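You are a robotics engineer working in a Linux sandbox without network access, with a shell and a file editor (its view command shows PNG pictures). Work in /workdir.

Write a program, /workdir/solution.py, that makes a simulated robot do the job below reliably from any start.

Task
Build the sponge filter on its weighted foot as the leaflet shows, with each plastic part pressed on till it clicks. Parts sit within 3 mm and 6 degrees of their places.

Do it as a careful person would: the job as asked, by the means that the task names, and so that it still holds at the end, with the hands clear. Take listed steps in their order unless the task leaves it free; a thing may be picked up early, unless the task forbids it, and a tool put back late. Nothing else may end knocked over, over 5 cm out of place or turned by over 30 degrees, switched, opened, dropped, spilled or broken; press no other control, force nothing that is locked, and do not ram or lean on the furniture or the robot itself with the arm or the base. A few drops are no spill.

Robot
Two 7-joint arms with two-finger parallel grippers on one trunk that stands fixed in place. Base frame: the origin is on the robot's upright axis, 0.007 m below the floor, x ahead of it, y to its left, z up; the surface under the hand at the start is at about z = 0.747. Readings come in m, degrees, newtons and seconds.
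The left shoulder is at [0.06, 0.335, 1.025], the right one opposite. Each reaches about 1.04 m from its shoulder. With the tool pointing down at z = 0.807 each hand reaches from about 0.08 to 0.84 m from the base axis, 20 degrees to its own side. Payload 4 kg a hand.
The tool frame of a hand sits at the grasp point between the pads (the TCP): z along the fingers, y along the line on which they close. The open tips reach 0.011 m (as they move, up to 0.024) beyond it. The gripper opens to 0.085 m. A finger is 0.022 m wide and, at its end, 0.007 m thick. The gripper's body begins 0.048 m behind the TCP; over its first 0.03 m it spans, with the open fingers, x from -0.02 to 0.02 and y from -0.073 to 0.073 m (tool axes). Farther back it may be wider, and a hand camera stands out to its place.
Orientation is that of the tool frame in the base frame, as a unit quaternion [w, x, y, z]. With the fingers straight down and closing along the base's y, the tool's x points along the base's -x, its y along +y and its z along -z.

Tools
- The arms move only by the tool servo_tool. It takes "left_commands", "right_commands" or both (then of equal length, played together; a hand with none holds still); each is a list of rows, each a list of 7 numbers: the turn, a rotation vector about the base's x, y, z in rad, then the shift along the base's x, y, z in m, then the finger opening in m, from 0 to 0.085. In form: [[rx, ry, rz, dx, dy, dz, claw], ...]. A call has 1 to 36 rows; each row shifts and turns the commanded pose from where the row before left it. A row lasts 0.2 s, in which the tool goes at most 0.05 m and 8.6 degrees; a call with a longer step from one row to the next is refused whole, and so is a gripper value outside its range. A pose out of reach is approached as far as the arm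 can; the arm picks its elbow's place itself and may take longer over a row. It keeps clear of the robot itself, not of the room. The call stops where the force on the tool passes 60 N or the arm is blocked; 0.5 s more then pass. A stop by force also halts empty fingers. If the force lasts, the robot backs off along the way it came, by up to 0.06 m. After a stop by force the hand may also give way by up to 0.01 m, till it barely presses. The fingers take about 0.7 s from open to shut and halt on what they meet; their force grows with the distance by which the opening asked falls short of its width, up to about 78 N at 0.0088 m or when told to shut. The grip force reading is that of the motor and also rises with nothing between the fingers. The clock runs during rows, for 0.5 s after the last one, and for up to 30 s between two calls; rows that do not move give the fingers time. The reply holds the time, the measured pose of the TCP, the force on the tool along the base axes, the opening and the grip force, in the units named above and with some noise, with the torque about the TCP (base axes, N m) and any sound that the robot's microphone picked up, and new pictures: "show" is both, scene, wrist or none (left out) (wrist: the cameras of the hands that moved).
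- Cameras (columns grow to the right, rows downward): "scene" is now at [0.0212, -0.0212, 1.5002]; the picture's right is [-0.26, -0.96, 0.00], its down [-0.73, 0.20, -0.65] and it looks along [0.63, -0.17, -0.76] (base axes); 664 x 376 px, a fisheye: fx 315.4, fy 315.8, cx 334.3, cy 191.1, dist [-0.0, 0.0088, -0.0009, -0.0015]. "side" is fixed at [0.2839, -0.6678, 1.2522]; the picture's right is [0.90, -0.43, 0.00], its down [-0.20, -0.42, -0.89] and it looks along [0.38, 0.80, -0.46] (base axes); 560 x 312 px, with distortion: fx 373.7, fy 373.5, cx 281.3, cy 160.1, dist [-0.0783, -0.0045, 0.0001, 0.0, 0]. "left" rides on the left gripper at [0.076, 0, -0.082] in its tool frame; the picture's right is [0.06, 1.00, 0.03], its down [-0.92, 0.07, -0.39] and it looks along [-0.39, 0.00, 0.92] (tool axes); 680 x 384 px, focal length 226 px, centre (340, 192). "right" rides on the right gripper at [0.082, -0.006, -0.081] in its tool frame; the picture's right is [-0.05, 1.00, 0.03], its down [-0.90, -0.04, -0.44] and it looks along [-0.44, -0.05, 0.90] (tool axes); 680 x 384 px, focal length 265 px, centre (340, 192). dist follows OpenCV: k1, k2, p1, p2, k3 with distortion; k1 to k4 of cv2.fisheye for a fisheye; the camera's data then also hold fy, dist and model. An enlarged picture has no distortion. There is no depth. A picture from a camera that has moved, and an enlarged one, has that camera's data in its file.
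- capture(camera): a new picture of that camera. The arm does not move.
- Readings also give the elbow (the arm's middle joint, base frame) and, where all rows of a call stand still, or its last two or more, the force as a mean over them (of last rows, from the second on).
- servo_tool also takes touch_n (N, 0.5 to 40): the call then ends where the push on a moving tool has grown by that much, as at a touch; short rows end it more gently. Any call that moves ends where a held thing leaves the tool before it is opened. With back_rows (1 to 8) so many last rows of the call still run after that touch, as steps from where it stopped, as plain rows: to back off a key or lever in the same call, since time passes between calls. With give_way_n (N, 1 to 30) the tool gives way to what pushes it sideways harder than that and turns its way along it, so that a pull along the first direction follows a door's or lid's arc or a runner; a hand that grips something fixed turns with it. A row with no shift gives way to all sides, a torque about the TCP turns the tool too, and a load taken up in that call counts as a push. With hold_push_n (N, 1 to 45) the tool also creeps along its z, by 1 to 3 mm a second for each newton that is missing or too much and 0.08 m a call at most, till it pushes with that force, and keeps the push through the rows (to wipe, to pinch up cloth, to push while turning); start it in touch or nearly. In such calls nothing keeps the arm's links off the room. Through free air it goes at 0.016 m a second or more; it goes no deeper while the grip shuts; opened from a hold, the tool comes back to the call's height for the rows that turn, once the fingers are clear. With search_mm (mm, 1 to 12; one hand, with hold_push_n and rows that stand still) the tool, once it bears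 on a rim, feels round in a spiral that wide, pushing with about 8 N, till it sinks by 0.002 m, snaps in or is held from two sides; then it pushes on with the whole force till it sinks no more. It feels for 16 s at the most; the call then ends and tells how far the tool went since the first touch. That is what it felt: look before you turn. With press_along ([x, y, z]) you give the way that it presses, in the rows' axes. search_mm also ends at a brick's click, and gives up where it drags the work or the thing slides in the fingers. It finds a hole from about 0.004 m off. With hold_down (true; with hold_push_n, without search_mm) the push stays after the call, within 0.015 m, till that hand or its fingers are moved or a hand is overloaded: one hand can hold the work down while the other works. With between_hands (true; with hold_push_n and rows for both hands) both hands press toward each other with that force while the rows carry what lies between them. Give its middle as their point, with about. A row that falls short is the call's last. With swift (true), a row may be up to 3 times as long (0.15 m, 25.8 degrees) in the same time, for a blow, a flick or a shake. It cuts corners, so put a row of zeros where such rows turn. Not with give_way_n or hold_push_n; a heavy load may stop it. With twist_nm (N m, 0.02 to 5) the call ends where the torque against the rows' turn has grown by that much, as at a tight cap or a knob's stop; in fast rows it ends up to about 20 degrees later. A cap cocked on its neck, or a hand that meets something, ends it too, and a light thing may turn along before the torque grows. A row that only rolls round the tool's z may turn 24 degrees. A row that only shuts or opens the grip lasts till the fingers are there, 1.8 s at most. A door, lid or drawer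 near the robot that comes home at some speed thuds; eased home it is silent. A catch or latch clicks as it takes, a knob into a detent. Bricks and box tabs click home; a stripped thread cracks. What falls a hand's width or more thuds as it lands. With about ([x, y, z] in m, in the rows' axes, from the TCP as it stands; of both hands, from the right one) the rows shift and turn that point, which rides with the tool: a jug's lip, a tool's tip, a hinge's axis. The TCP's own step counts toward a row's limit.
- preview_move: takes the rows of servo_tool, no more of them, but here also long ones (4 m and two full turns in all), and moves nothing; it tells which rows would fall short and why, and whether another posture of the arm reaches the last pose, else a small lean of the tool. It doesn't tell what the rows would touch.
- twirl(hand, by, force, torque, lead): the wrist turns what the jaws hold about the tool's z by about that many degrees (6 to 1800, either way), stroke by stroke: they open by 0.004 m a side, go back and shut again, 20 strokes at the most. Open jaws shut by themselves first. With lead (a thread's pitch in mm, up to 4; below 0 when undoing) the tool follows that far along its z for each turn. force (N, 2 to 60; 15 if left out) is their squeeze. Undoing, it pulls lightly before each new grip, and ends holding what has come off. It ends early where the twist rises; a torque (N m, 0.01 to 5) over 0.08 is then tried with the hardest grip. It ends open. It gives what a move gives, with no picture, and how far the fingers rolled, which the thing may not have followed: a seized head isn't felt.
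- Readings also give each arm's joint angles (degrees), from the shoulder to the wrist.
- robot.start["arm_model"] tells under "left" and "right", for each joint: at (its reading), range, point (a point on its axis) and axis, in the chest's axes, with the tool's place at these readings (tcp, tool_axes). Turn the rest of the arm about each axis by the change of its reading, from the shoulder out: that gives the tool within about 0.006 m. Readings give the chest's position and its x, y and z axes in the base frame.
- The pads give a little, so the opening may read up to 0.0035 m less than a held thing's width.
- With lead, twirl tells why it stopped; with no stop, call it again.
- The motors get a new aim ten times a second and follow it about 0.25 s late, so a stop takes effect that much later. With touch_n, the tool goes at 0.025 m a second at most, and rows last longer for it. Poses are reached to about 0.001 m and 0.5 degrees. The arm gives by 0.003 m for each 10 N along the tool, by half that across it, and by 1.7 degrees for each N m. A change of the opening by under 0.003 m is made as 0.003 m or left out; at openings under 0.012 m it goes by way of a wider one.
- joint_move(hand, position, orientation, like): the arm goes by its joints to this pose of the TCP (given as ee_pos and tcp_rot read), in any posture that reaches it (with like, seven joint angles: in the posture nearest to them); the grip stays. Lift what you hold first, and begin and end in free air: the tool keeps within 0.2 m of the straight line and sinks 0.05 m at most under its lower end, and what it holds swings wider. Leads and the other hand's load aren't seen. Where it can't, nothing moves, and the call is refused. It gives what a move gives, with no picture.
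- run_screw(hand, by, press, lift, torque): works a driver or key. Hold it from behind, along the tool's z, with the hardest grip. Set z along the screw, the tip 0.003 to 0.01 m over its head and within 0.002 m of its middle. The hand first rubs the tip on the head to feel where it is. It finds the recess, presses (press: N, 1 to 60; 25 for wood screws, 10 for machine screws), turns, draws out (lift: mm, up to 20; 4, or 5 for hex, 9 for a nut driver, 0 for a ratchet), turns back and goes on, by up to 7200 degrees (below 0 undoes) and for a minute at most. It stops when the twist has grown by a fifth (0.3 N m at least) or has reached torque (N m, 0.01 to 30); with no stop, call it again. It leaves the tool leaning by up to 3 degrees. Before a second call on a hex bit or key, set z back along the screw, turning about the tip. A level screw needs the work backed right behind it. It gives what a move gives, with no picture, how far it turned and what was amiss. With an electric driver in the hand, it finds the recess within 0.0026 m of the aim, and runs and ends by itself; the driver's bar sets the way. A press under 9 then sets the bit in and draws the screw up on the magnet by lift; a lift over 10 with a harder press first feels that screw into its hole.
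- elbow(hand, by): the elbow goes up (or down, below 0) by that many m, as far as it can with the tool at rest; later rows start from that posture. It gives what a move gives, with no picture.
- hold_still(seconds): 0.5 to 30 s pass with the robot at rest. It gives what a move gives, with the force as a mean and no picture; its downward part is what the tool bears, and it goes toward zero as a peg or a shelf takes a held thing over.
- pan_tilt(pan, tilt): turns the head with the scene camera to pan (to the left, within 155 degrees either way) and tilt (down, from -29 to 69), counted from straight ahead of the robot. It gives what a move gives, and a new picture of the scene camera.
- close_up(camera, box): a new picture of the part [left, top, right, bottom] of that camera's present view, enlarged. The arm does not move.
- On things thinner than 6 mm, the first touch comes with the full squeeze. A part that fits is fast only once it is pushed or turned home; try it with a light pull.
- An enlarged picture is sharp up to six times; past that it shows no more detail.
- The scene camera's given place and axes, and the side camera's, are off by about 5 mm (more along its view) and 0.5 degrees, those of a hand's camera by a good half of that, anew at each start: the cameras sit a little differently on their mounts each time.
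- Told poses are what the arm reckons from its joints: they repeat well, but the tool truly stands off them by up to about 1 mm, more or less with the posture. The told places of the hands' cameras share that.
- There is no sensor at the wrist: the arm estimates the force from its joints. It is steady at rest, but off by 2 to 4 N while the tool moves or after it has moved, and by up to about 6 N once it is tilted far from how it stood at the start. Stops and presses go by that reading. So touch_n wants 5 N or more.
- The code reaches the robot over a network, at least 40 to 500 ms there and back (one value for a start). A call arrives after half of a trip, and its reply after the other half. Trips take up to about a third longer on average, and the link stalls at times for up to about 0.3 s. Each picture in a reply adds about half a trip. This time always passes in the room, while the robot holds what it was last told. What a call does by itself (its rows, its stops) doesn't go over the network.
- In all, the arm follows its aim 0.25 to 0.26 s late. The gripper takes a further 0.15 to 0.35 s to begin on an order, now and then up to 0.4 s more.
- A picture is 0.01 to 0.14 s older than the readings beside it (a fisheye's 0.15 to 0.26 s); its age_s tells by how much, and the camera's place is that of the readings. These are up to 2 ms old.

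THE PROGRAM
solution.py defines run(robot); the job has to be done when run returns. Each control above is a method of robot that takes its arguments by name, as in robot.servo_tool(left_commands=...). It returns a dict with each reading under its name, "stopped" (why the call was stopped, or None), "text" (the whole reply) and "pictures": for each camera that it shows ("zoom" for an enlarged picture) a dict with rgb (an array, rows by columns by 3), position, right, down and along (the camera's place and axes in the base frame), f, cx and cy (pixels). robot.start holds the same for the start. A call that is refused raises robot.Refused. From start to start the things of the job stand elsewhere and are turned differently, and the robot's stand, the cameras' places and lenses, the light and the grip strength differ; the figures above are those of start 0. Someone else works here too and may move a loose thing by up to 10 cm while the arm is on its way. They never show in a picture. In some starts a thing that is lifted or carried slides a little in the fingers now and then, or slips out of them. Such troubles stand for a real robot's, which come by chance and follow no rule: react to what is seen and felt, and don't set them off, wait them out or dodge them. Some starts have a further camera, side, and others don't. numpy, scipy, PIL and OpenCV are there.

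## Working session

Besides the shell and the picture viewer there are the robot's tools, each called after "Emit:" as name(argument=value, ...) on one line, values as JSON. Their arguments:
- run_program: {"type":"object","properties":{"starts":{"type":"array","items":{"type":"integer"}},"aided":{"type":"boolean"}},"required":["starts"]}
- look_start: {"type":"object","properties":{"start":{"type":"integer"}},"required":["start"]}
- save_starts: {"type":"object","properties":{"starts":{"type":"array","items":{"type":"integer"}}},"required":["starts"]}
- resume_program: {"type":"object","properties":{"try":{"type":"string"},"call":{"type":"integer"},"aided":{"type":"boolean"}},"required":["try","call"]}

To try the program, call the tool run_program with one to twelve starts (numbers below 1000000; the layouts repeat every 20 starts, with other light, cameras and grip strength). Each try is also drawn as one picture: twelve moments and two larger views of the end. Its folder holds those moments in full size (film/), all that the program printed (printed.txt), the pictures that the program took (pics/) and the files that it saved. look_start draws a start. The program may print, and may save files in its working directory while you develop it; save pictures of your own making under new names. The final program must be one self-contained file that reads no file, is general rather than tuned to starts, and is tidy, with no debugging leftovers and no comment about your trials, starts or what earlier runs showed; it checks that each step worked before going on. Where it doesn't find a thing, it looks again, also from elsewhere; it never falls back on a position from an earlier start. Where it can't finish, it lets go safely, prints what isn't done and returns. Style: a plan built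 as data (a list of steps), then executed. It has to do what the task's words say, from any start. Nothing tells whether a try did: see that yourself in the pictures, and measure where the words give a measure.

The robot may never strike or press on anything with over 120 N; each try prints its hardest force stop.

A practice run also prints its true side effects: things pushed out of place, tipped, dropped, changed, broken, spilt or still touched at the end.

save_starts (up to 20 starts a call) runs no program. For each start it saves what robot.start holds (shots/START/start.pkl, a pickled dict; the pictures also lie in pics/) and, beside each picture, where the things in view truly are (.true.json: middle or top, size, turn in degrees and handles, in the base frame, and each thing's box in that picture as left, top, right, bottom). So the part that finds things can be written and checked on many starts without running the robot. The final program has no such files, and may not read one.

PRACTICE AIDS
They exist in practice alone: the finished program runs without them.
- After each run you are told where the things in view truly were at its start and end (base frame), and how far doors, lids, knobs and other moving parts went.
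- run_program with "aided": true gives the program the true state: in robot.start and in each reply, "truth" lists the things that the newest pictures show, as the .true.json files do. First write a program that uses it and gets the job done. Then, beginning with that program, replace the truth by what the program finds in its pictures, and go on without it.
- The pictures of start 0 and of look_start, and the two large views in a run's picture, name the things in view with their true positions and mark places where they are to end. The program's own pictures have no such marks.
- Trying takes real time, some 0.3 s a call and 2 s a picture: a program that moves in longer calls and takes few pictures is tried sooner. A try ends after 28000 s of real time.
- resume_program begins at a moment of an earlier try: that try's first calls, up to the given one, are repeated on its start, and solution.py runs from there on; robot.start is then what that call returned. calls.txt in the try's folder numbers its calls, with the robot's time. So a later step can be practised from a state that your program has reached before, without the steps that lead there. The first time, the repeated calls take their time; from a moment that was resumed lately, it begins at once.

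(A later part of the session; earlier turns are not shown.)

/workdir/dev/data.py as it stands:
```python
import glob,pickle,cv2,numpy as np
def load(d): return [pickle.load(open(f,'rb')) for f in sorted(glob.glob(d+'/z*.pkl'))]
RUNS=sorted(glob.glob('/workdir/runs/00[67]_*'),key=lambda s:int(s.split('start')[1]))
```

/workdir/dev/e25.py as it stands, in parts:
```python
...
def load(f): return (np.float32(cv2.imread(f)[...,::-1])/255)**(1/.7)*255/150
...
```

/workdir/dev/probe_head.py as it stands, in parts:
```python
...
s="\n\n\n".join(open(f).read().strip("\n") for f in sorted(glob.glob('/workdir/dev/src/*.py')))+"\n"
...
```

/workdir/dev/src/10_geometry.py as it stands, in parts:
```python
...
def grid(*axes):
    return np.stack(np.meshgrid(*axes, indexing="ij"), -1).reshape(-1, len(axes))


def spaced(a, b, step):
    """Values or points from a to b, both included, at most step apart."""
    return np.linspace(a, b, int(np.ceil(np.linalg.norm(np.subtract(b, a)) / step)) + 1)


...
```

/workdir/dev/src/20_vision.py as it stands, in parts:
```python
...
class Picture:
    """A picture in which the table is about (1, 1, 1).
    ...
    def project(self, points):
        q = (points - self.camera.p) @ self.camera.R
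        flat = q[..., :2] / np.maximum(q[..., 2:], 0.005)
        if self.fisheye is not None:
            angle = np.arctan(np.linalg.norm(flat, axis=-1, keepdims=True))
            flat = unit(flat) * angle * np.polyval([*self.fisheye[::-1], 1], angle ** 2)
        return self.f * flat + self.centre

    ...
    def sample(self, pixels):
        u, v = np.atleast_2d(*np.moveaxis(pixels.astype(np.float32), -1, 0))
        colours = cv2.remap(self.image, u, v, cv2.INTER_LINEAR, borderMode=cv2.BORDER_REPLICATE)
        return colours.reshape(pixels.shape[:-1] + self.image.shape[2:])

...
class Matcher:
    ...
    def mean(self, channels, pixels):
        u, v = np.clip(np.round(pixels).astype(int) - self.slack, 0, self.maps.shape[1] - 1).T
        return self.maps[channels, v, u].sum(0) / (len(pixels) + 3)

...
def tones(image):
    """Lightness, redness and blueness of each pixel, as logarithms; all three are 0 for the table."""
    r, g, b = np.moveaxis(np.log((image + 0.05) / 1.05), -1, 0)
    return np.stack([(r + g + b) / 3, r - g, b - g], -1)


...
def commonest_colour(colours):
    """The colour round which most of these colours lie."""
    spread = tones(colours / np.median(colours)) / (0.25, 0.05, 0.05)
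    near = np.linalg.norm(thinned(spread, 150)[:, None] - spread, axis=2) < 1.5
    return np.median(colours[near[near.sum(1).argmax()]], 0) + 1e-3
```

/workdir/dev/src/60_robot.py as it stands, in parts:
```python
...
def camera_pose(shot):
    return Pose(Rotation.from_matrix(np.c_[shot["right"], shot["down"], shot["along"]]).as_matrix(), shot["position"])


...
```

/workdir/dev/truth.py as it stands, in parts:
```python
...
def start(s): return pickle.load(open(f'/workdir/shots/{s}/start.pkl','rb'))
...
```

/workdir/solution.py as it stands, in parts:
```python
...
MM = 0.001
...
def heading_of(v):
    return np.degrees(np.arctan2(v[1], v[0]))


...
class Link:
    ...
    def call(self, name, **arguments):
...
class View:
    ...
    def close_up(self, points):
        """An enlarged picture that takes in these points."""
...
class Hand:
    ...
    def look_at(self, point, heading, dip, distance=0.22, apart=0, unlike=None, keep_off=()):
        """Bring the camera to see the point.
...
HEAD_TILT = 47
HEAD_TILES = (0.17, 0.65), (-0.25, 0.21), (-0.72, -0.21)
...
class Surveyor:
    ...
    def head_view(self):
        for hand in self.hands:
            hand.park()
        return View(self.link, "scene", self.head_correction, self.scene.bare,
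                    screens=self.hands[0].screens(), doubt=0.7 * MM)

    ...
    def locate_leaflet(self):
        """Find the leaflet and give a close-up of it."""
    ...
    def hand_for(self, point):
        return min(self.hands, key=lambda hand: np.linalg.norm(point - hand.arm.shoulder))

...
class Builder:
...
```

```bash
cd /workdir && head -5 runs/060_start368/calls.txt | cut -c1-200; awk '$2>200 && $2<420' runs/060_start368/calls.txt | cut -c1-110 | awk '{printf "%s %s %s %s| ", $2,$4,$5,$6}'; echo; awk '$2<135' runs/060_start368/calls.txt | awk '{printf "%s %s| ", $2,$4}'
```

```text
1 3.4 s joint_move
2 6.7 s joint_move
3 6.9 s capture
4 7.1 s close_up
5 7.3 s close_up
202.5 joint_move  | 202.7 capture  | 202.9 close_up  | 203.2 close_up  | 208.4 joint_move  | 210.9 joint_move  | 213.5 joint_move  | 217.4 joint_move  | 217.6 capture  | 217.8 close_up  | 218.2 close_up  | 218.4 capture  | 218.6 close_up  | 223.7 servo_tool  | 224.5 servo_tool  | 224.6 close_up  | 227.3 joint_move  | 229.9 joint_move  | 230.0 capture  | 230.3 close_up  | 230.6 close_up  | 230.8 capture  | 231.0 close_up  | 235.2 servo_tool  | 235.3 close_up  | 238.1 joint_move  | 240.6 joint_move  | 240.7 capture  | 241.0 close_up  | 241.3 close_up  | 241.5 capture  | 241.7 close_up  | 245.9 servo_tool  | 246.7 servo_tool  | 247.6 servo_tool  | 248.4 servo_tool  | 249.7 servo_tool  | 250.5 servo_tool  | 251.3 servo_tool  | 252.2 servo_tool  | 253.0 servo_tool  | 254.5 servo_tool  | 255.4 servo_tool  | 256.2 servo_tool  | 257.4 servo_tool  | 258.9 servo_tool  | 260.3 servo_tool  | 261.6 servo_tool  | 264.1 joint_move  | 266.1 joint_move  | 266.2 capture  | 266.5 close_up  | 266.8 close_up  | 268.8 joint_move  | 272.1 joint_move  | 272.3 capture  | 272.5 close_up  | 272.8 close_up  | 277.7 joint_move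  | 280.3 joint_move  | 282.9 joint_move  | 287.2 joint_move  | 291.4 joint_move  | 295.4 joint_move  | 297.1 servo_tool  | 297.2 capture  | 297.4 close_up  | 297.6 close_up  | 297.9 close_up  | 302.4 capture  | 302.7 close_up  | 302.9 close_up  | 303.1 close_up  | 311.8 joint_move  | 311.9 capture  | 315.1 joint_move  | 317.5 joint_move  | 317.7 capture  | 319.9 joint_move  | 320.1 capture  | 322.8 joint_move  | 323.0 capture  | 329.4 joint_move  | 329.5 capture  | 332.8 joint_move  | 332.9 capture  | 336.6 joint_move  | 336.7 capture  | 338.8 joint_move  | 338.9 capture  | 342.0 joint_move  | 342.1 capture  | 344.9 joint_move  | 345.0 capture  | 348.6 joint_move  | 348.7 capture  | 353.7 joint_move  | 353.9 capture  | 359.8 joint_move  | 359.9 capture  | 364.4 joint_move  | 364.5 capture  | 368.1 joint_move  | 368.2 capture  | 369.7 servo_tool  | 370.7 servo_tool  | 372.4 joint_move  | 375.3 joint_move  | 375.4 capture  | 375.7 close_up  | 375.9 close_up  | 376.1 close_up  | 380.2 capture  | 380.5 close_up  | 380.7 close_up  | 380.9 close_up  | 389.5 joint_move  | 389.6 capture  | 394.3 joint_move  | 394.4 capture  | 396.9 joint_move  | 397.0 capture  | 399.9 joint_move  | 400.0 capture  | 406.4 joint_move  | 406.6 capture  | 409.7 joint_move  | 409.8 capture  | 413.5 joint_move  | 413.7 capture  | 416.5 joint_move  | 416.7 capture  | 
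3.4 joint_move| 6.7 joint_move| 6.9 capture| 7.1 close_up| 7.3 close_up| 13.3 joint_move| 16.5 joint_move| 16.6 capture| 16.8 close_up| 17.0 close_up| 21.4 pan_tilt| 26.5 joint_move| 31.4 joint_move| 31.6 capture| 31.8 close_up| 32.5 close_up| 32.9 capture| 33.1 close_up| 33.3 close_up| 33.5 close_up| 44.7 joint_move| 44.9 capture| 45.1 close_up| 51.2 joint_move| 53.7 joint_move| 53.9 capture| 54.1 close_up| 64.7 joint_move| 67.0 joint_move| 67.2 capture| 67.4 close_up| 77.5 joint_move| 77.6 capture| 77.8 close_up| 78.1 close_up| 78.3 close_up| 87.4 joint_move| 91.0 joint_move| 91.2 capture| 91.4 close_up| 94.1 joint_move| 101.8 joint_move| 102.0 capture| 102.2 close_up| 108.1 joint_move| 111.6 joint_move| 111.8 capture| 112.0 close_up| 112.6 close_up| 113.0 capture| 113.2 close_up| 113.4 close_up| 113.7 close_up| 122.5 joint_move| 125.8 joint_move| 126.0 capture| 126.2 close_up| 130.9 joint_move| 132.9 joint_move| 133.0 capture| 133.2 close_up| 
```

```bash
cd /workdir && sed -n 110,620p dev/src/60_robot.py
```

```text
    def strength(self, joints, way):
        """How hard the tool can pull up (way 1) or press down (way -1) in this posture."""
        points, axes, tool = self.stance(joints)
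        ends = np.array([*points[1::2], tool.p])
        *limbs, lever = (np.cross(axes, place - points)[:, 2] for place in (*(ends[1:] + ends[:-1]) / 2, tool.p))
        borne = LIMB_WEIGHTS @ (limbs * (np.arange(7) < [[3], [5], [7]]))
        return np.min((TORQUE_LIMITS - borne * np.sign(way * lever)) / (abs(lever) + 1e-6))

    def postures(self, pose):
        """The strains and the joint angles of the postures that reach this pose."""
        wrist = pose.p - self.hand * pose.z
        span, line = np.linalg.norm(wrist - self.shoulder), unit(wrist - self.shoulder)
        upper, fore = self.upper_arm, self.forearm
        if not 0.265 < span < upper + fore - 0.012 or (wrist[0] < 0.25 and abs(wrist[1]) < 0.3):
            return np.empty(0), np.empty((0, 7))
        rise = np.arccos((upper ** 2 + span ** 2 - fore ** 2) / (2 * upper * span))
        bend = np.arccos((span ** 2 - upper ** 2 - fore ** 2) / (2 * upper * fore))
        aside, swivels = unit(np.cross(Z, line)), np.radians(self.swivel + self.SWIVELS)[:, None]
        out = np.cross(line, aside) * np.cos(swivels) + aside * np.sin(swivels)
        along, hinge = line * np.cos(rise) + out * np.sin(rise), np.cross(out, line)
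        shoulders = np.stack([np.cross(hinge, along), hinge, along], 2)
        wrists = np.swapaxes(shoulders @ turn(Y, np.degrees(bend)), 1, 2) @ pose.R @ self.flange.T

        def ball(R, sign):
            return np.c_[np.arctan2(sign * R[:, 1, 2], sign * R[:, 0, 2]), sign * np.arccos(R[:, 2, 2].clip(-1, 1)),
                         np.arctan2(sign * R[:, 2, 1], -sign * R[:, 2, 0])]

        joints = self.signs * np.degrees(np.vstack([np.c_[ball(shoulders, a), 0 * swivels + bend, ball(wrists, b)]
                                                    for a in (1, -1) for b in (1, -1)]))
        leeway = np.minimum(joints - self.low, self.high - joints)
        strains = ((np.tile(self.SWIVELS, 4) / 40) ** 2 + ((joints[:, :6:2] / 120) ** 2).sum(1)
                   + ((25 - leeway).clip(0) ** 2).sum(1) / 150 + (1 - abs(joints[:, 5]) / 20).clip(0) ** 2
                   + max(2 - np.degrees(bend) / 25, 0) ** 2)
        elbow_room = np.linalg.norm(level_part(self.shoulder + upper * along), axis=1)
        allowed = (leeway.min(1) > 6) & np.tile(elbow_room > 0.2, 4)
        return strains[allowed], joints[allowed]

    def rough_posture(self, pose, near=0, within=np.inf):
        """The strain and the joint angles of the easiest posture for this pose; out of reach the strain is infinite."""
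        strains, joints = self.postures(pose)
        return min(zip(strains + (((joints - near) / within) ** 2).sum(1), joints), key=first, default=(np.inf, None))

    def strong_posture(self, pose, force):
        """The strain, with the newtons it falls short, and the joint angles of the best posture for an upward force."""
        return min(((strain + max(abs(force) - self.strength(joints, np.sign(force)), 0), joints)
                    for strain, joints in zip(*self.postures(pose))), key=first, default=(np.inf, None))

    def strain(self, *poses):
        return max(self.rough_posture(pose)[0] for pose in poses)

    def posture(self, pose, near, within=170):
        """Joint angles that reach the pose exactly, best within so many degrees of those near; or None."""
        strain, joints = self.rough_posture(pose, near, within)
        if strain == np.inf:
            return None
        for _ in range(3):
            miss = self.stance(joints)[2].way_to(pose)
            joints = joints + np.degrees(np.linalg.lstsq(self.jacobian(joints), miss, rcond=0.01)[0])
        return joints


def finger_reach(opening):
    """How far the finger tips stand beyond the TCP."""
    return np.sqrt(0.05715 ** 2 - (opening / 2 - 0.0051) ** 2) - 0.03204


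@cache
def gripper(gap):
    """The shapes of the fingers, of the rest of the hand and of the whole hand at this opening in mm."""
    half, tip = gap / 2, finger_reach(gap * MM) / MM

    def pairs(*boxes):
        return [Block((-x, side * (half + inner), tip - back), (x, side * (half + outer), tip - front))
                for x, inner, outer, back, front in boxes for side in (-1, 1)]

    fingers = pairs((11, 0, 7, 37.5, 0), (8, 7, 10, 20, 4), (8, 7, 14, 39, 18))
    body = pairs((19.5, 1, 15, 72, 39), (13.5, 3, 31, 57, 39), (13.5, 15, max(31, 62 - half), 75, 55)) + [
        Block((low, -y, back), (high, y, front)) for low, high, y, back, front in (
            (-20, 20, max(half + 31, 62), -95, -48), (-38, 38, 43, -160, -70), (-46, 46, 46, -310, -150),
            (-53, -38, 18, -125, -88), (68, 95, 20, -105, -78), (38, 68, 15, -115, -95), (46, 95, 45, -170, -150))]
    return Shape(*fingers, grain=4 * MM), Shape(*body, grain=12 * MM), Shape(*fingers, *body, grain=25 * MM)


def open_pads():
    """The pads of the wide open gripper, with the edges that its own camera sees."""
    blocks = []
    for side in (-1, 1):
        face, seam, back = side * np.array([42.65, 44.2, 49.25])
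        lines = [((x, y, -26.5), (x, y, 4)) for x, y in ((11, face), (11, seam), (11, back), (-11, face))]
        lines += [((11, face, -26.5), (11, back, -26.5)), ((11, face, -26.5), (-11, face, -26.5)),
                  ((4, face, 11), (-4, face, 11))]
        blocks.append(Block((-11, face, -26.5), (11, back, 11), lines))
    return Shape(*blocks)


@dataclass
class Load:
    """A held part with its pose in the tool's frame. It was taken from this opening; the source is where it was."""

    part: Thing
    pose: Pose
    width: float
    opening: float
    source: Pose


class Hand:
    def __init__(self, link, scene, side):
        self.link, self.scene, self.side = link, scene, side
        self.outward = 1 if side == "left" else -1
        start = link.readings
        self.arm = Arm(start["arm_model"][side], Pose(np.transpose(start["chest axes"]), start["chest position"]))
        self.mount = self.pose.inverse @ camera_pose(start["pictures"][side])
        self.rest = Pose(pointing(20 * self.outward, 20), (0.36, 0.44 * self.outward, 1.05))
        self.camera_error, self.opening = Pose(), WIDE_OPEN
        self.load = self.other = None

    def reading(self, name):
        return np.array(self.link.readings[f"{self.side}_{name}"])

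    @property
    def pose(self):
        return Pose(Rotation.from_quat(np.roll(self.reading("tcp_rot"), -1)).as_matrix(), self.reading("ee_pos"))

    @property
    def joints(self):
        return self.reading("joint angles")

    @property
    def shape(self):
        return gripper(round(self.reading("finger_gap") / MM))[2]

    # seeing

    def screens(self):
        return tuple((hand.shape, hand.pose) for hand in (self, self.other))

    def view(self, doubt):
        correction = self.pose @ self.camera_error.inverse @ self.pose.inverse
        return View(self.link, self.side, correction, self.scene.bare, screens=self.screens(), doubt=doubt)

    def calibrate(self):
        """Find how the camera truly sits, from how it sees the open pads."""
        self.travel(Pose(pointing(0, 55), (0.52, 0.3 * self.outward, 1.08)))
        self.camera_error = Pose()
        pads, tool, view = open_pads(), self.pose, self.view(0.01 * MM)
        pictures = [replace(view.around(tool @ (0.004, y, -0.008), 0.02), screens=()) for y in (-0.046, 0.046)]
        middle = tool @ pads.middle
        ray = unit(middle - view.whole.camera.p)
        offsets = offsets_within((0.011, 0.011), 0.4 * MM) @ [tool.y, unit(np.cross(ray, tool.y))]
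        hits = [search(pads, pictures, middle + depth * ray, [tool.R], offsets, pixel=0.4 * MM)[0]
                for depth in spaced(-0.021, 0.021, 1.5 * MM)]

        def best(poses, span):
            fits = [refine([Fit(pads, pose, 5 * MM, 1)], pictures, span)[0] for pose in poses]
            return max(fits, key=attrgetter("support")).pose

        rough = best([pose for _, pose in sorted(hits, key=first)[-5:]], 1.5 * MM)
        self.camera_error = tool.inverse @ best([rough.shifted(k * MM * rough.z) for k in range(-4, 5)], 0.7 * MM)

    def viewpoints(self, point, heading, dip, distance, keep_off):
        """The cost, the direction and a free tool pose of lines of sight to the point round this heading and dip."""
        relief, others = self.scene.relief(), KDTree(np.vstack([self.other.cloud(self.other.joints), *keep_off]))
        for swing, steeper in grid(np.arange(-70, 71, 10), np.arange(-10, 31, 10)):
            R = pointing(heading + swing, 110 - dip - steeper)
            ray = R @ unit(self.mount.z - 0.08 * self.mount.y)
            for farther in (0, 0.03, 0.06, 0.1, 0.16):
                pose = Pose(R, point - ray * (distance + farther) - R @ self.mount.p)
                strain, joints = self.arm.rough_posture(pose, self.joints, 170)
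                if strain < np.inf and all(self.room(joints, relief, others) > (0, 0.02, 0)):
                    yield (swing / 20) ** 2 + (steeper / 12) ** 2 + (farther / 0.07) ** 2 + 0.5 * strain, ray, pose
                    break

    def look_at(self, point, heading, dip, distance=0.22, apart=0, unlike=None, keep_off=()):
        """Bring the camera to see the point.

        The view is best so many degrees apart from that of the eye unlike or, without one, from a view to follow.
        """
        self.grip(WIDE_OPEN)
        if places := list(self.viewpoints(point, heading, dip, distance, keep_off)):
            costs, rays, poses = map(np.array, zip(*places))
            partners, extra = (rays, costs) if unlike is None else (unit([point - unlike]), 0)
            lack = (apart - angle_between(rays, partners)).clip(0)
            for pose in poses[np.argsort(costs + ((lack / 3) ** 2 + extra).min(1))[:9:4]]:
                with suppress(NoWay):
                    return self.travel(pose)
        raise Setback("there is no room to look from")

    def check_load(self, by_feel=False):
        """Make sure that the part is still held. A soft one is first looked for, as to feel it is to squash it."""
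        load = self.load
        if load.part.soft:
            if not by_feel and colour_share(load.part, self.pose @ load.pose, [self.view(MM).whole]) > 0.2:
                return
            self.grip(0)
        if self.reading("finger_gap") < self.opening + 2 * MM:
            self.load = None
            raise Setback(f"the {load.part.name} is not in the fingers")

    # going through free air

    def points(self):
        """Points of the hand and of its load, in the tool's frame."""
        load = [self.load.pose @ thinned(self.load.part.shape.skin, 151)] if self.load else []
        return np.vstack([self.shape.skin, *load])

    def cloud(self, joints):
        """Points of the arm, the hand and its load in this posture."""
        pivots, _, tool = self.arm.stance(joints)
        bones = np.vstack([spaced(pivots[k], pivots[k + 2], 0.05) for k in (1, 3)])
        return np.vstack([tool @ self.points(), *(bones + 0.05 * out for out in (X, Y, Z, -X, -Y, -Z))])

    def room(self, joints, relief, others):
        """What is left, beyond a safe distance, to the things on the table, to the other arm and to the walls."""
        cloud = self.cloud(joints)
        apart = others.query(cloud, distance_upper_bound=0.07)[0].min()
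        return np.array([relief.clearance(cloud, 0 * Z, 18)[0] - 0.012, apart - 0.022, self.scene.leeway(cloud)])

    def raised(self, pose):
        """The pose lifted into free air."""
        clearance = self.scene.relief().clearance(self.points() @ pose.R.T, pose.p, 22)[0]
        return pose.shifted(max(0.03, 0.02 - clearance) * Z)

    def stations(self, goal, last):
        """Postures that a way to the goal may pass: between here and there, or farther back, farther out and higher."""
        arm, start, now = self.arm, self.pose, self.joints
        offsets = grid((0, -0.07, -0.15), (0, 0.1 * self.outward), (0, 0.05, 0.12, 0.22))
        postures = [arm.rough_posture(self.rest)[1]]
        for share in np.linspace(0, 1, 5):
            near, between = now + share * (last - now), start.toward(goal, share)
            for R in (between.R, arm.stance(near)[2].R) if 0 < share < 1 else (between.R,):
                postures += [arm.rough_posture(Pose(R, between.p + offset), near, 40)[1] for offset in offsets]
        return [joints for joints in postures if joints is not None]

    def route(self, goal, last):
        """The postures of the shortest way to the goal that has room, and the more of it the farther from its ends."""
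        relief, others = self.scene.relief(), KDTree(self.other.cloud(self.other.joints))
        ends = np.array([self.pose.p, goal.p])
        tight = np.minimum(0, [self.room(joints, relief, others) for joints in (self.joints, last)]) - 4 * MM

        def has_room(joints):
            away = np.linalg.norm(level_part(self.arm.stance(joints)[2].p - ends), axis=1, keepdims=True)
            return all(self.room(joints, relief, others) > np.min([*(tight + away / 4), (0.025, 0.008, 0)], 0))

        @cache
        def is_open(a, b):
            way = spaced(postures[a], postures[b], 3)
            return all(map(has_room, way[np.argsort((np.arange(len(way)) + 4) % 9)]))

        postures = np.array([self.joints, last])
        if is_open(0, 1):
            return [last]
        postures = np.vstack([postures, *filter(has_room, self.stations(goal, last))])
        costs = np.linalg.norm(postures[:, None] - postures, axis=2) + 15
        for _ in range(1500):
            onward, chain = dijkstra(costs, indices=1, return_predecessors=True)[1], [0]
            while onward[chain[-1]] >= 0:
                chain.append(onward[chain[-1]])
            shut = next((leg for leg in zip(chain, chain[1:]) if not is_open(*leg)), None)
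            if shut is None:
                return list(postures[chain[1:]])
            costs[shut] = costs[shut[::-1]] = np.inf
        return []

    def travel(self, goal, like=None):
        """Go by the joints, over stations if the direct way isn't clear, and best end in a posture like this one.

        The other hand makes way if need be.
        """
        for within in (170, 40, 80) if like is None else (5, 5, 40, 170):
            last = None if self.is_at(goal) else self.arm.posture(goal, self.joints if like is None else like, within)
            route = [] if last is None else self.route(goal, last)
            for joints in route:
                if not self.swing(goal if joints is route[-1] else self.arm.stance(joints)[2], joints):
                    break
        if not self.is_at(goal):
            if self.other.load or self.other.is_at(self.other.rest) or goal is self.rest:
                raise NoWay(f"the {self.side} hand finds no clear way")
            self.other.park()
            self.travel(goal, like)

    def swing(self, pose, joints, halvings=3):
        """Turn all joints evenly to this posture, in halves if the arc is too wide. Tells whether they got there."""
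        def move():
            return self.link.call("joint_move", hand=self.side, position=pose.p, like=joints,
                                  orientation=np.roll(Rotation.from_matrix(pose.R).as_quat(), 1))

        halfway = (self.joints + joints) / 2
        middle = self.arm.stance(halfway)[2]
        sag = middle.p - (self.pose.p + pose.p) / 2
        if np.linalg.norm(sag) < 0.15 and sag[2] > -0.035:
            with suppress(Refusal):
                if stopped := self.carry(move):
                    raise Setback(f"the {self.side} arm was {stopped}")
                return abs(self.joints - joints).max() < 45
        return halvings and self.swing(middle, halfway, halvings - 1) and self.swing(pose, joints, halvings - 1)

    def carry(self, move):
        """Make the move; where it stops for a load that seems lost but is still there, go on. Tells why it stopped."""
        for _ in range(12):
            stopped = move()["stopped"]
            if "left the tool" not in str(stopped):
                break
            if self.load:
                self.check_load()
        return stopped

    def is_at(self, pose, within=5 * MM):
        return np.linalg.norm(self.pose.way_to(pose) * (0.05, 0.05, 0.05, 1, 1, 1)) < within

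    def park(self):
        self.travel(self.rest)
        if not self.load:
            self.grip(WIDE_OPEN)

    # short straight moves

    def servo(self, rows, **options):
        commands = {f"{self.side}_commands": [[*row, self.opening] for row in rows]}
        return self.link.call("servo_tool", **commands, **options)

    def grip(self, opening):
        if opening != self.opening:
            self.opening = opening
            self.servo(np.zeros((2, 6)))

    def close_on(self, part, width):
        """Shut the fingers on the part. A sponge's bore narrows in them, so they try anew till the squeeze is right."""
        opening, asked = self.opening, width - part.squeeze
        self.grip(asked)
        for _ in range(6 * (part in SPONGES)):
            miss = self.reading("finger_gap") - (width - part.squeeze)
            if abs(miss) < 0.5 * MM:
                break
            asked -= 0.6 * miss
            self.grip(opening)
            self.grip(asked)

    def glide(self, pose, stride=0.015, **options):
        def move():
            way = self.pose.way_to(pose)
            count = min(36, 1 + int(max(np.linalg.norm(way[:3]) / 0.09, np.linalg.norm(way[3:]) / stride)))
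            return self.servo([way / count] * count, **options)

        return self.carry(move)

    def feel_down_to(self, pose):
        """Go down till the pose is reached or something is in the way. Tells whether it was reached."""
        for _ in range(5):
            before = self.pose.p[2]
            if not self.glide(pose, 5 * MM, touch_n=8) or before - self.pose.p[2] < 2 * MM:
                break
        return self.is_at(pose, 3.5 * MM)

    def press(self, point, depth, force, clench=False):
        """Go straight down by this depth at most, bearing on the point, till a click or this force; then ease off.

        The arm is springy, so under load its aim is led on in such a way that the tool stays on its line. A lead
        over the limit lasts for one call only, so that call goes all the way. Tells how far the tool went.
        """
        start, clicks, tare = self.pose, self.link.clicks, self.reading("contact_force")[2]
        give = self.arm.give(self.joints, point - start.p)
        aim, gone, drift = np.zeros((3, 6))
        for _ in range(60):
            sunk, borne = -gone[5], max((aim[5] - gone[5]) / give[5], 0)
            felt = self.reading("contact_force")[2] - tare
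            if self.link.clicks > clicks or sunk > depth - 0.3 * MM or max(felt, 0.6 * borne) > force:
                break
            if clench and borne > 7:
                self.grip(0)
            if np.linalg.norm((give * (borne + 4) - drift)[3:]) > LEAD_LIMIT:
                wanted = give * force * np.clip(borne / max(felt, 1), 0.75, 1.1) - drift
            elif borne > 3:
                wanted = give * (borne + 4) - drift
            else:
                stride = min(np.clip(min(sunk, depth - sunk) / 3, 2.5 * MM, 0.015), depth - sunk + 0.3 * MM)
                wanted = np.r_[-drift[:5], give[5] * borne - stride]
            wanted[5] -= sunk
            count = 1 + int(abs(aim[5] - wanted[5]) / (8 * MM))
            stopped = self.servo([(wanted - aim) / count] * count)["stopped"]
            gone = start.way_to(self.pose)
            aim = gone if stopped else wanted
            drift[:5] += 0.4 * gone[:5]
            if stopped and "left the tool" not in stopped:
                break
        self.servo([(gone - aim) / 3] * 3)
        return -gone[5]

    def pull_off(self, point, pull, hold):
        """Pull the held part up off its seat at the point while the other hand holds the rest down, with these forces.

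        If the part doesn't come off, let go of it.
        """
        def rows(hand, forces):
            return np.outer(forces, np.r_[hand.arm.give(hand.joints, point - hand.pose.p), 0])

        def rise():
            return self.pose.p[2] - self.other.pose.p[2]

        self.grip(0)
        before, ramp = rise(), np.full(14, 1 / 14)
        pulling, holding = rows(self, np.pad(-pull * ramp, 3)), rows(self.other, np.pad(hold * ramp, (0, 6)))
        commands = {f"{self.side}_commands": pulling, f"{self.other.side}_commands": holding}
        reply = self.link.call("servo_tool", **commands)
        if rise() > before + 0.01:
            self.glide(self.raised(self.pose))
        if rise() < before + 0.03 or self.reading("finger_gap") < self.load.width / 2:
            self.grip(self.load.opening)
            self.load = None
        if not reply["stopped"]:
            self.other.servo(-holding[:len(ramp), :6])
```

```bash
cd /workdir && cat dev/probe_head.py; cat dev/build.sh; cat > dev/e26.py <<'E'
"""cast of the table against the leaflet's paper, from the start pictures"""
exec(open('/workdir/dev/dv.py').read())
import json
np.set_printoptions(precision=2,suppress=True)
rows=[]
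for d in glob.glob('shots/*'):
    S=pickle.load(open(d+'/start.pkl','rb')); s=S['pictures']['scene']
    P=Picture(np.float32(s['rgb'])/150,camera_pose(s),s['f'],np.array([s['cx'],s['cy']])-.5,fisheye=s['dist'] if s.get('model')=='fisheye' else None)
    T={t['name']:t for f in glob.glob(d+'/pics/*.true.json') for t in json.load(open(f))['things']}
    y=np.mean([T[k]['centre'][1] for k in('weighted filter foot',) if k in T] or [0])
    tab=commonest_colour(P.sample(P.project(grid(spaced(.42,.7,.02),spaced(y-.3,y+.3,.02),[.74])))); P.image/=tab
    c=P.sample(P.project(grid([.92],spaced(y-.15,y+.15,.005),spaced(.76,.95,.005)))); t=tones(c); lo,hi=np.percentile(t[:,0],(55,90))
    rows.append((int(d.split('/')[1]),*np.median(t[(t[:,0]>lo)&(t[:,0]<hi)],0),tab.mean()*150))
a=np.array(rows); print(a[:,1:].mean(0),a[:,1:].std(0))
for k,n in((1,'light'),(2,'red'),(3,'blue'),(4,'table level')):
    o=a[np.argsort(a[:,k])]; print(n,*('%d:%.2f'%(r[0],r[k]) for r in o[:6]),'...',*('%d:%.2f'%(r[0],r[k]) for r in o[-9:]))
E

```

```text
import pickle,glob,sys
st=pickle.load(open('/workdir/shots/%s/start.pkl'%sys.argv[1],'rb'))
import numpy as np
def plain(o):
    if isinstance(o,dict): return {k:plain(v) for k,v in o.items() if k!='rgb'}
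    if isinstance(o,(list,tuple,np.ndarray)): return [plain(v) for v in o]
    return o.item() if hasattr(o,'item') else o
keep=plain({k:st[k] for k in ('arm_model','chest axes','chest position','pictures')})
s="\n\n\n".join(open(f).read().strip("\n") for f in sorted(glob.glob('/workdir/dev/src/*.py')))+"\n"
open('/workdir/solution.py','w').write(s+"\nKEEP=%r\n"%keep+open(sys.argv[2]).read())
#!/bin/bash
cd /workdir
python3 - "$1" <<'P'
import glob,sys
s="\n\n\n".join(open(f).read().strip("\n") for f in sorted(glob.glob('dev/src/*.py')))+"\n"
if sys.argv[1]!='final': s+=open('dev/debug.py').read()
compile(s,'solution.py','exec'); open('solution.py','w').write(s); print(s.count("\n"),'lines')
P
```

Emit:
save_starts(starts=[368,41,400,401,402,403,404,405,406,407,408,409,410,411,412,413,414,415,416,417])

```text
shots/368: start.pkl, pics/000_scene.true.json, pics/000_right.true.json, pics/000_left.true.json, pics/000_side.true.json
shots/41: start.pkl, pics/000_scene.true.json, pics/000_right.true.json, pics/000_left.true.json, pics/000_side.true.json
shots/400: start.pkl, pics/000_scene.true.json, pics/000_right.true.json, pics/000_left.true.json, pics/000_side.true.json
shots/401: start.pkl, pics/000_scene.true.json, pics/000_right.true.json, pics/000_left.true.json, pics/000_side.true.json
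shots/402: start.pkl, pics/000_scene.true.json, pics/000_right.true.json, pics/000_left.true.json, pics/000_side.true.json
shots/403: start.pkl, pics/000_scene.true.json, pics/000_right.true.json, pics/000_left.true.json, pics/000_side.true.json
shots/404: start.pkl, pics/000_scene.true.json, pics/000_right.true.json, pics/000_left.true.json, pics/000_side.true.json
shots/405: start.pkl, pics/000_scene.true.json, pics/000_right.true.json, pics/000_left.true.json, pics/000_side.true.json
shots/406: start.pkl, pics/000_scene.true.json, pics/000_right.true.json, pics/000_left.true.json, pics/000_side.true.json
shots/407: start.pkl, pics/000_scene.true.json, pics/000_right.true.json, pics/000_left.true.json, pics/000_side.true.json
shots/408: start.pkl, pics/000_scene.true.json, pics/000_right.true.json, pics/000_left.true.json, pics/000_side.true.json
shots/409: start.pkl, pics/000_scene.true.json, pics/000_right.true.json, pics/000_left.true.json, pics/000_side.true.json
shots/410: start.pkl, pics/000_scene.true.json, pics/000_right.true.json, pics/000_left.true.json, pics/000_side.true.json
shots/411: start.pkl, pics/000_scene.true.json, pics/000_right.true.json, pics/000_left.true.json, pics/000_side.true.json
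shots/412: start.pkl, pics/000_scene.true.json, pics/000_right.true.json, pics/000_left.true.json, pics/000_side.true.json
shots/413: start.pkl, pics/000_scene.true.json, pics/000_right.true.json, pics/000_left.true.json, pics/000_side.true.json
shots/414: start.pkl, pics/000_scene.true.json, pics/000_right.true.json, pics/000_left.true.json, pics/000_side.true.json
shots/415: start.pkl, pics/000_scene.true.json, pics/000_right.true.json, pics/000_left.true.json, pics/000_side.true.json
shots/416: start.pkl, pics/000_scene.true.json, pics/000_right.true.json, pics/000_left.true.json, pics/000_side.true.json
shots/417: start.pkl, pics/000_scene.true.json, pics/000_right.true.json, pics/000_left.true.json, pics/000_side.true.json
```

```bash
cd /workdir && python3 dev/e26.py
```

```text
[ -0.05   0.01  -0.01 143.53] [ 0.19  0.03  0.05 30.  ]
light 206:-0.56 243:-0.55 252:-0.48 114:-0.46 20:-0.43 345:-0.39 ... 56:0.25 235:0.26 240:0.26 411:0.27 107:0.30 117:0.30 14:0.35 202:0.37 217:0.39
red 37:-0.09 207:-0.06 406:-0.05 411:-0.04 256:-0.03 119:-0.03 ... 222:0.06 401:0.06 214:0.06 216:0.07 208:0.07 18:0.07 116:0.08 358:0.08 20:0.12
blue 20:-0.12 239:-0.11 412:-0.09 228:-0.09 12:-0.09 33:-0.08 ... 24:0.07 351:0.07 206:0.09 58:0.09 41:0.10 401:0.10 29:0.10 368:0.10 404:0.14
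table level 14:83.64 406:90.86 401:95.61 368:97.13 201:101.16 414:101.19 ... 243:193.08 4:193.65 219:201.05 230:202.76 15:206.52 415:225.28 206:226.34 64:237.16 20:251.74
```

```bash
cd /workdir
cat > dev/p_tiles.py <<'E'

import pickle
def run(robot):
    b = Builder(robot); s = b.surveyor; sc = b.scene
    raw = lambda P: dict(image=np.float16(P.image), camera=(P.camera.R, P.camera.p), f=P.f, centre=P.centre, doubt=P.doubt,
                         screens=[(p.R, p.p) for _, p in P.screens[:2]])
    b.link.call("pan_tilt", pan=0, tilt=HEAD_TILT)
    s.locate_leaflet()
    view = s.head_view()
    tiles = [view.close_up(grid((0.4, 0.7, 1.0), tile, [sc.level])) for tile in HEAD_TILES]
    T = {t["name"]: t for t in b.link.call("capture", camera="scene")["truth"]}
    hands = []
    c = np.array(T["ceramic ring"]["centre"])
    for point in sorted(grid((0.6, 0.8, 0.45), (-0.2, 0.2, 0, -0.45, 0.45), [sc.level]), key=lambda p: np.linalg.norm(p - c))[:4]:
        hand = s.hand_for(point)
        with suppress(Setback):
            hand.look_at(point, heading_of(point - hand.arm.shoulder), 60, distance=0.32)
            hands.append(raw(hand.view(MM).whole))
    pickle.dump(dict(tiles=[raw(P) for P in tiles], hands=hands, T=T, leaflet=(sc.leaflet.R, sc.leaflet.p)), open("tiles.pkl", "wb"))
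E
dev/build.sh final; cat dev/p_tiles.py >> solution.py
```

```text
2179 lines
```

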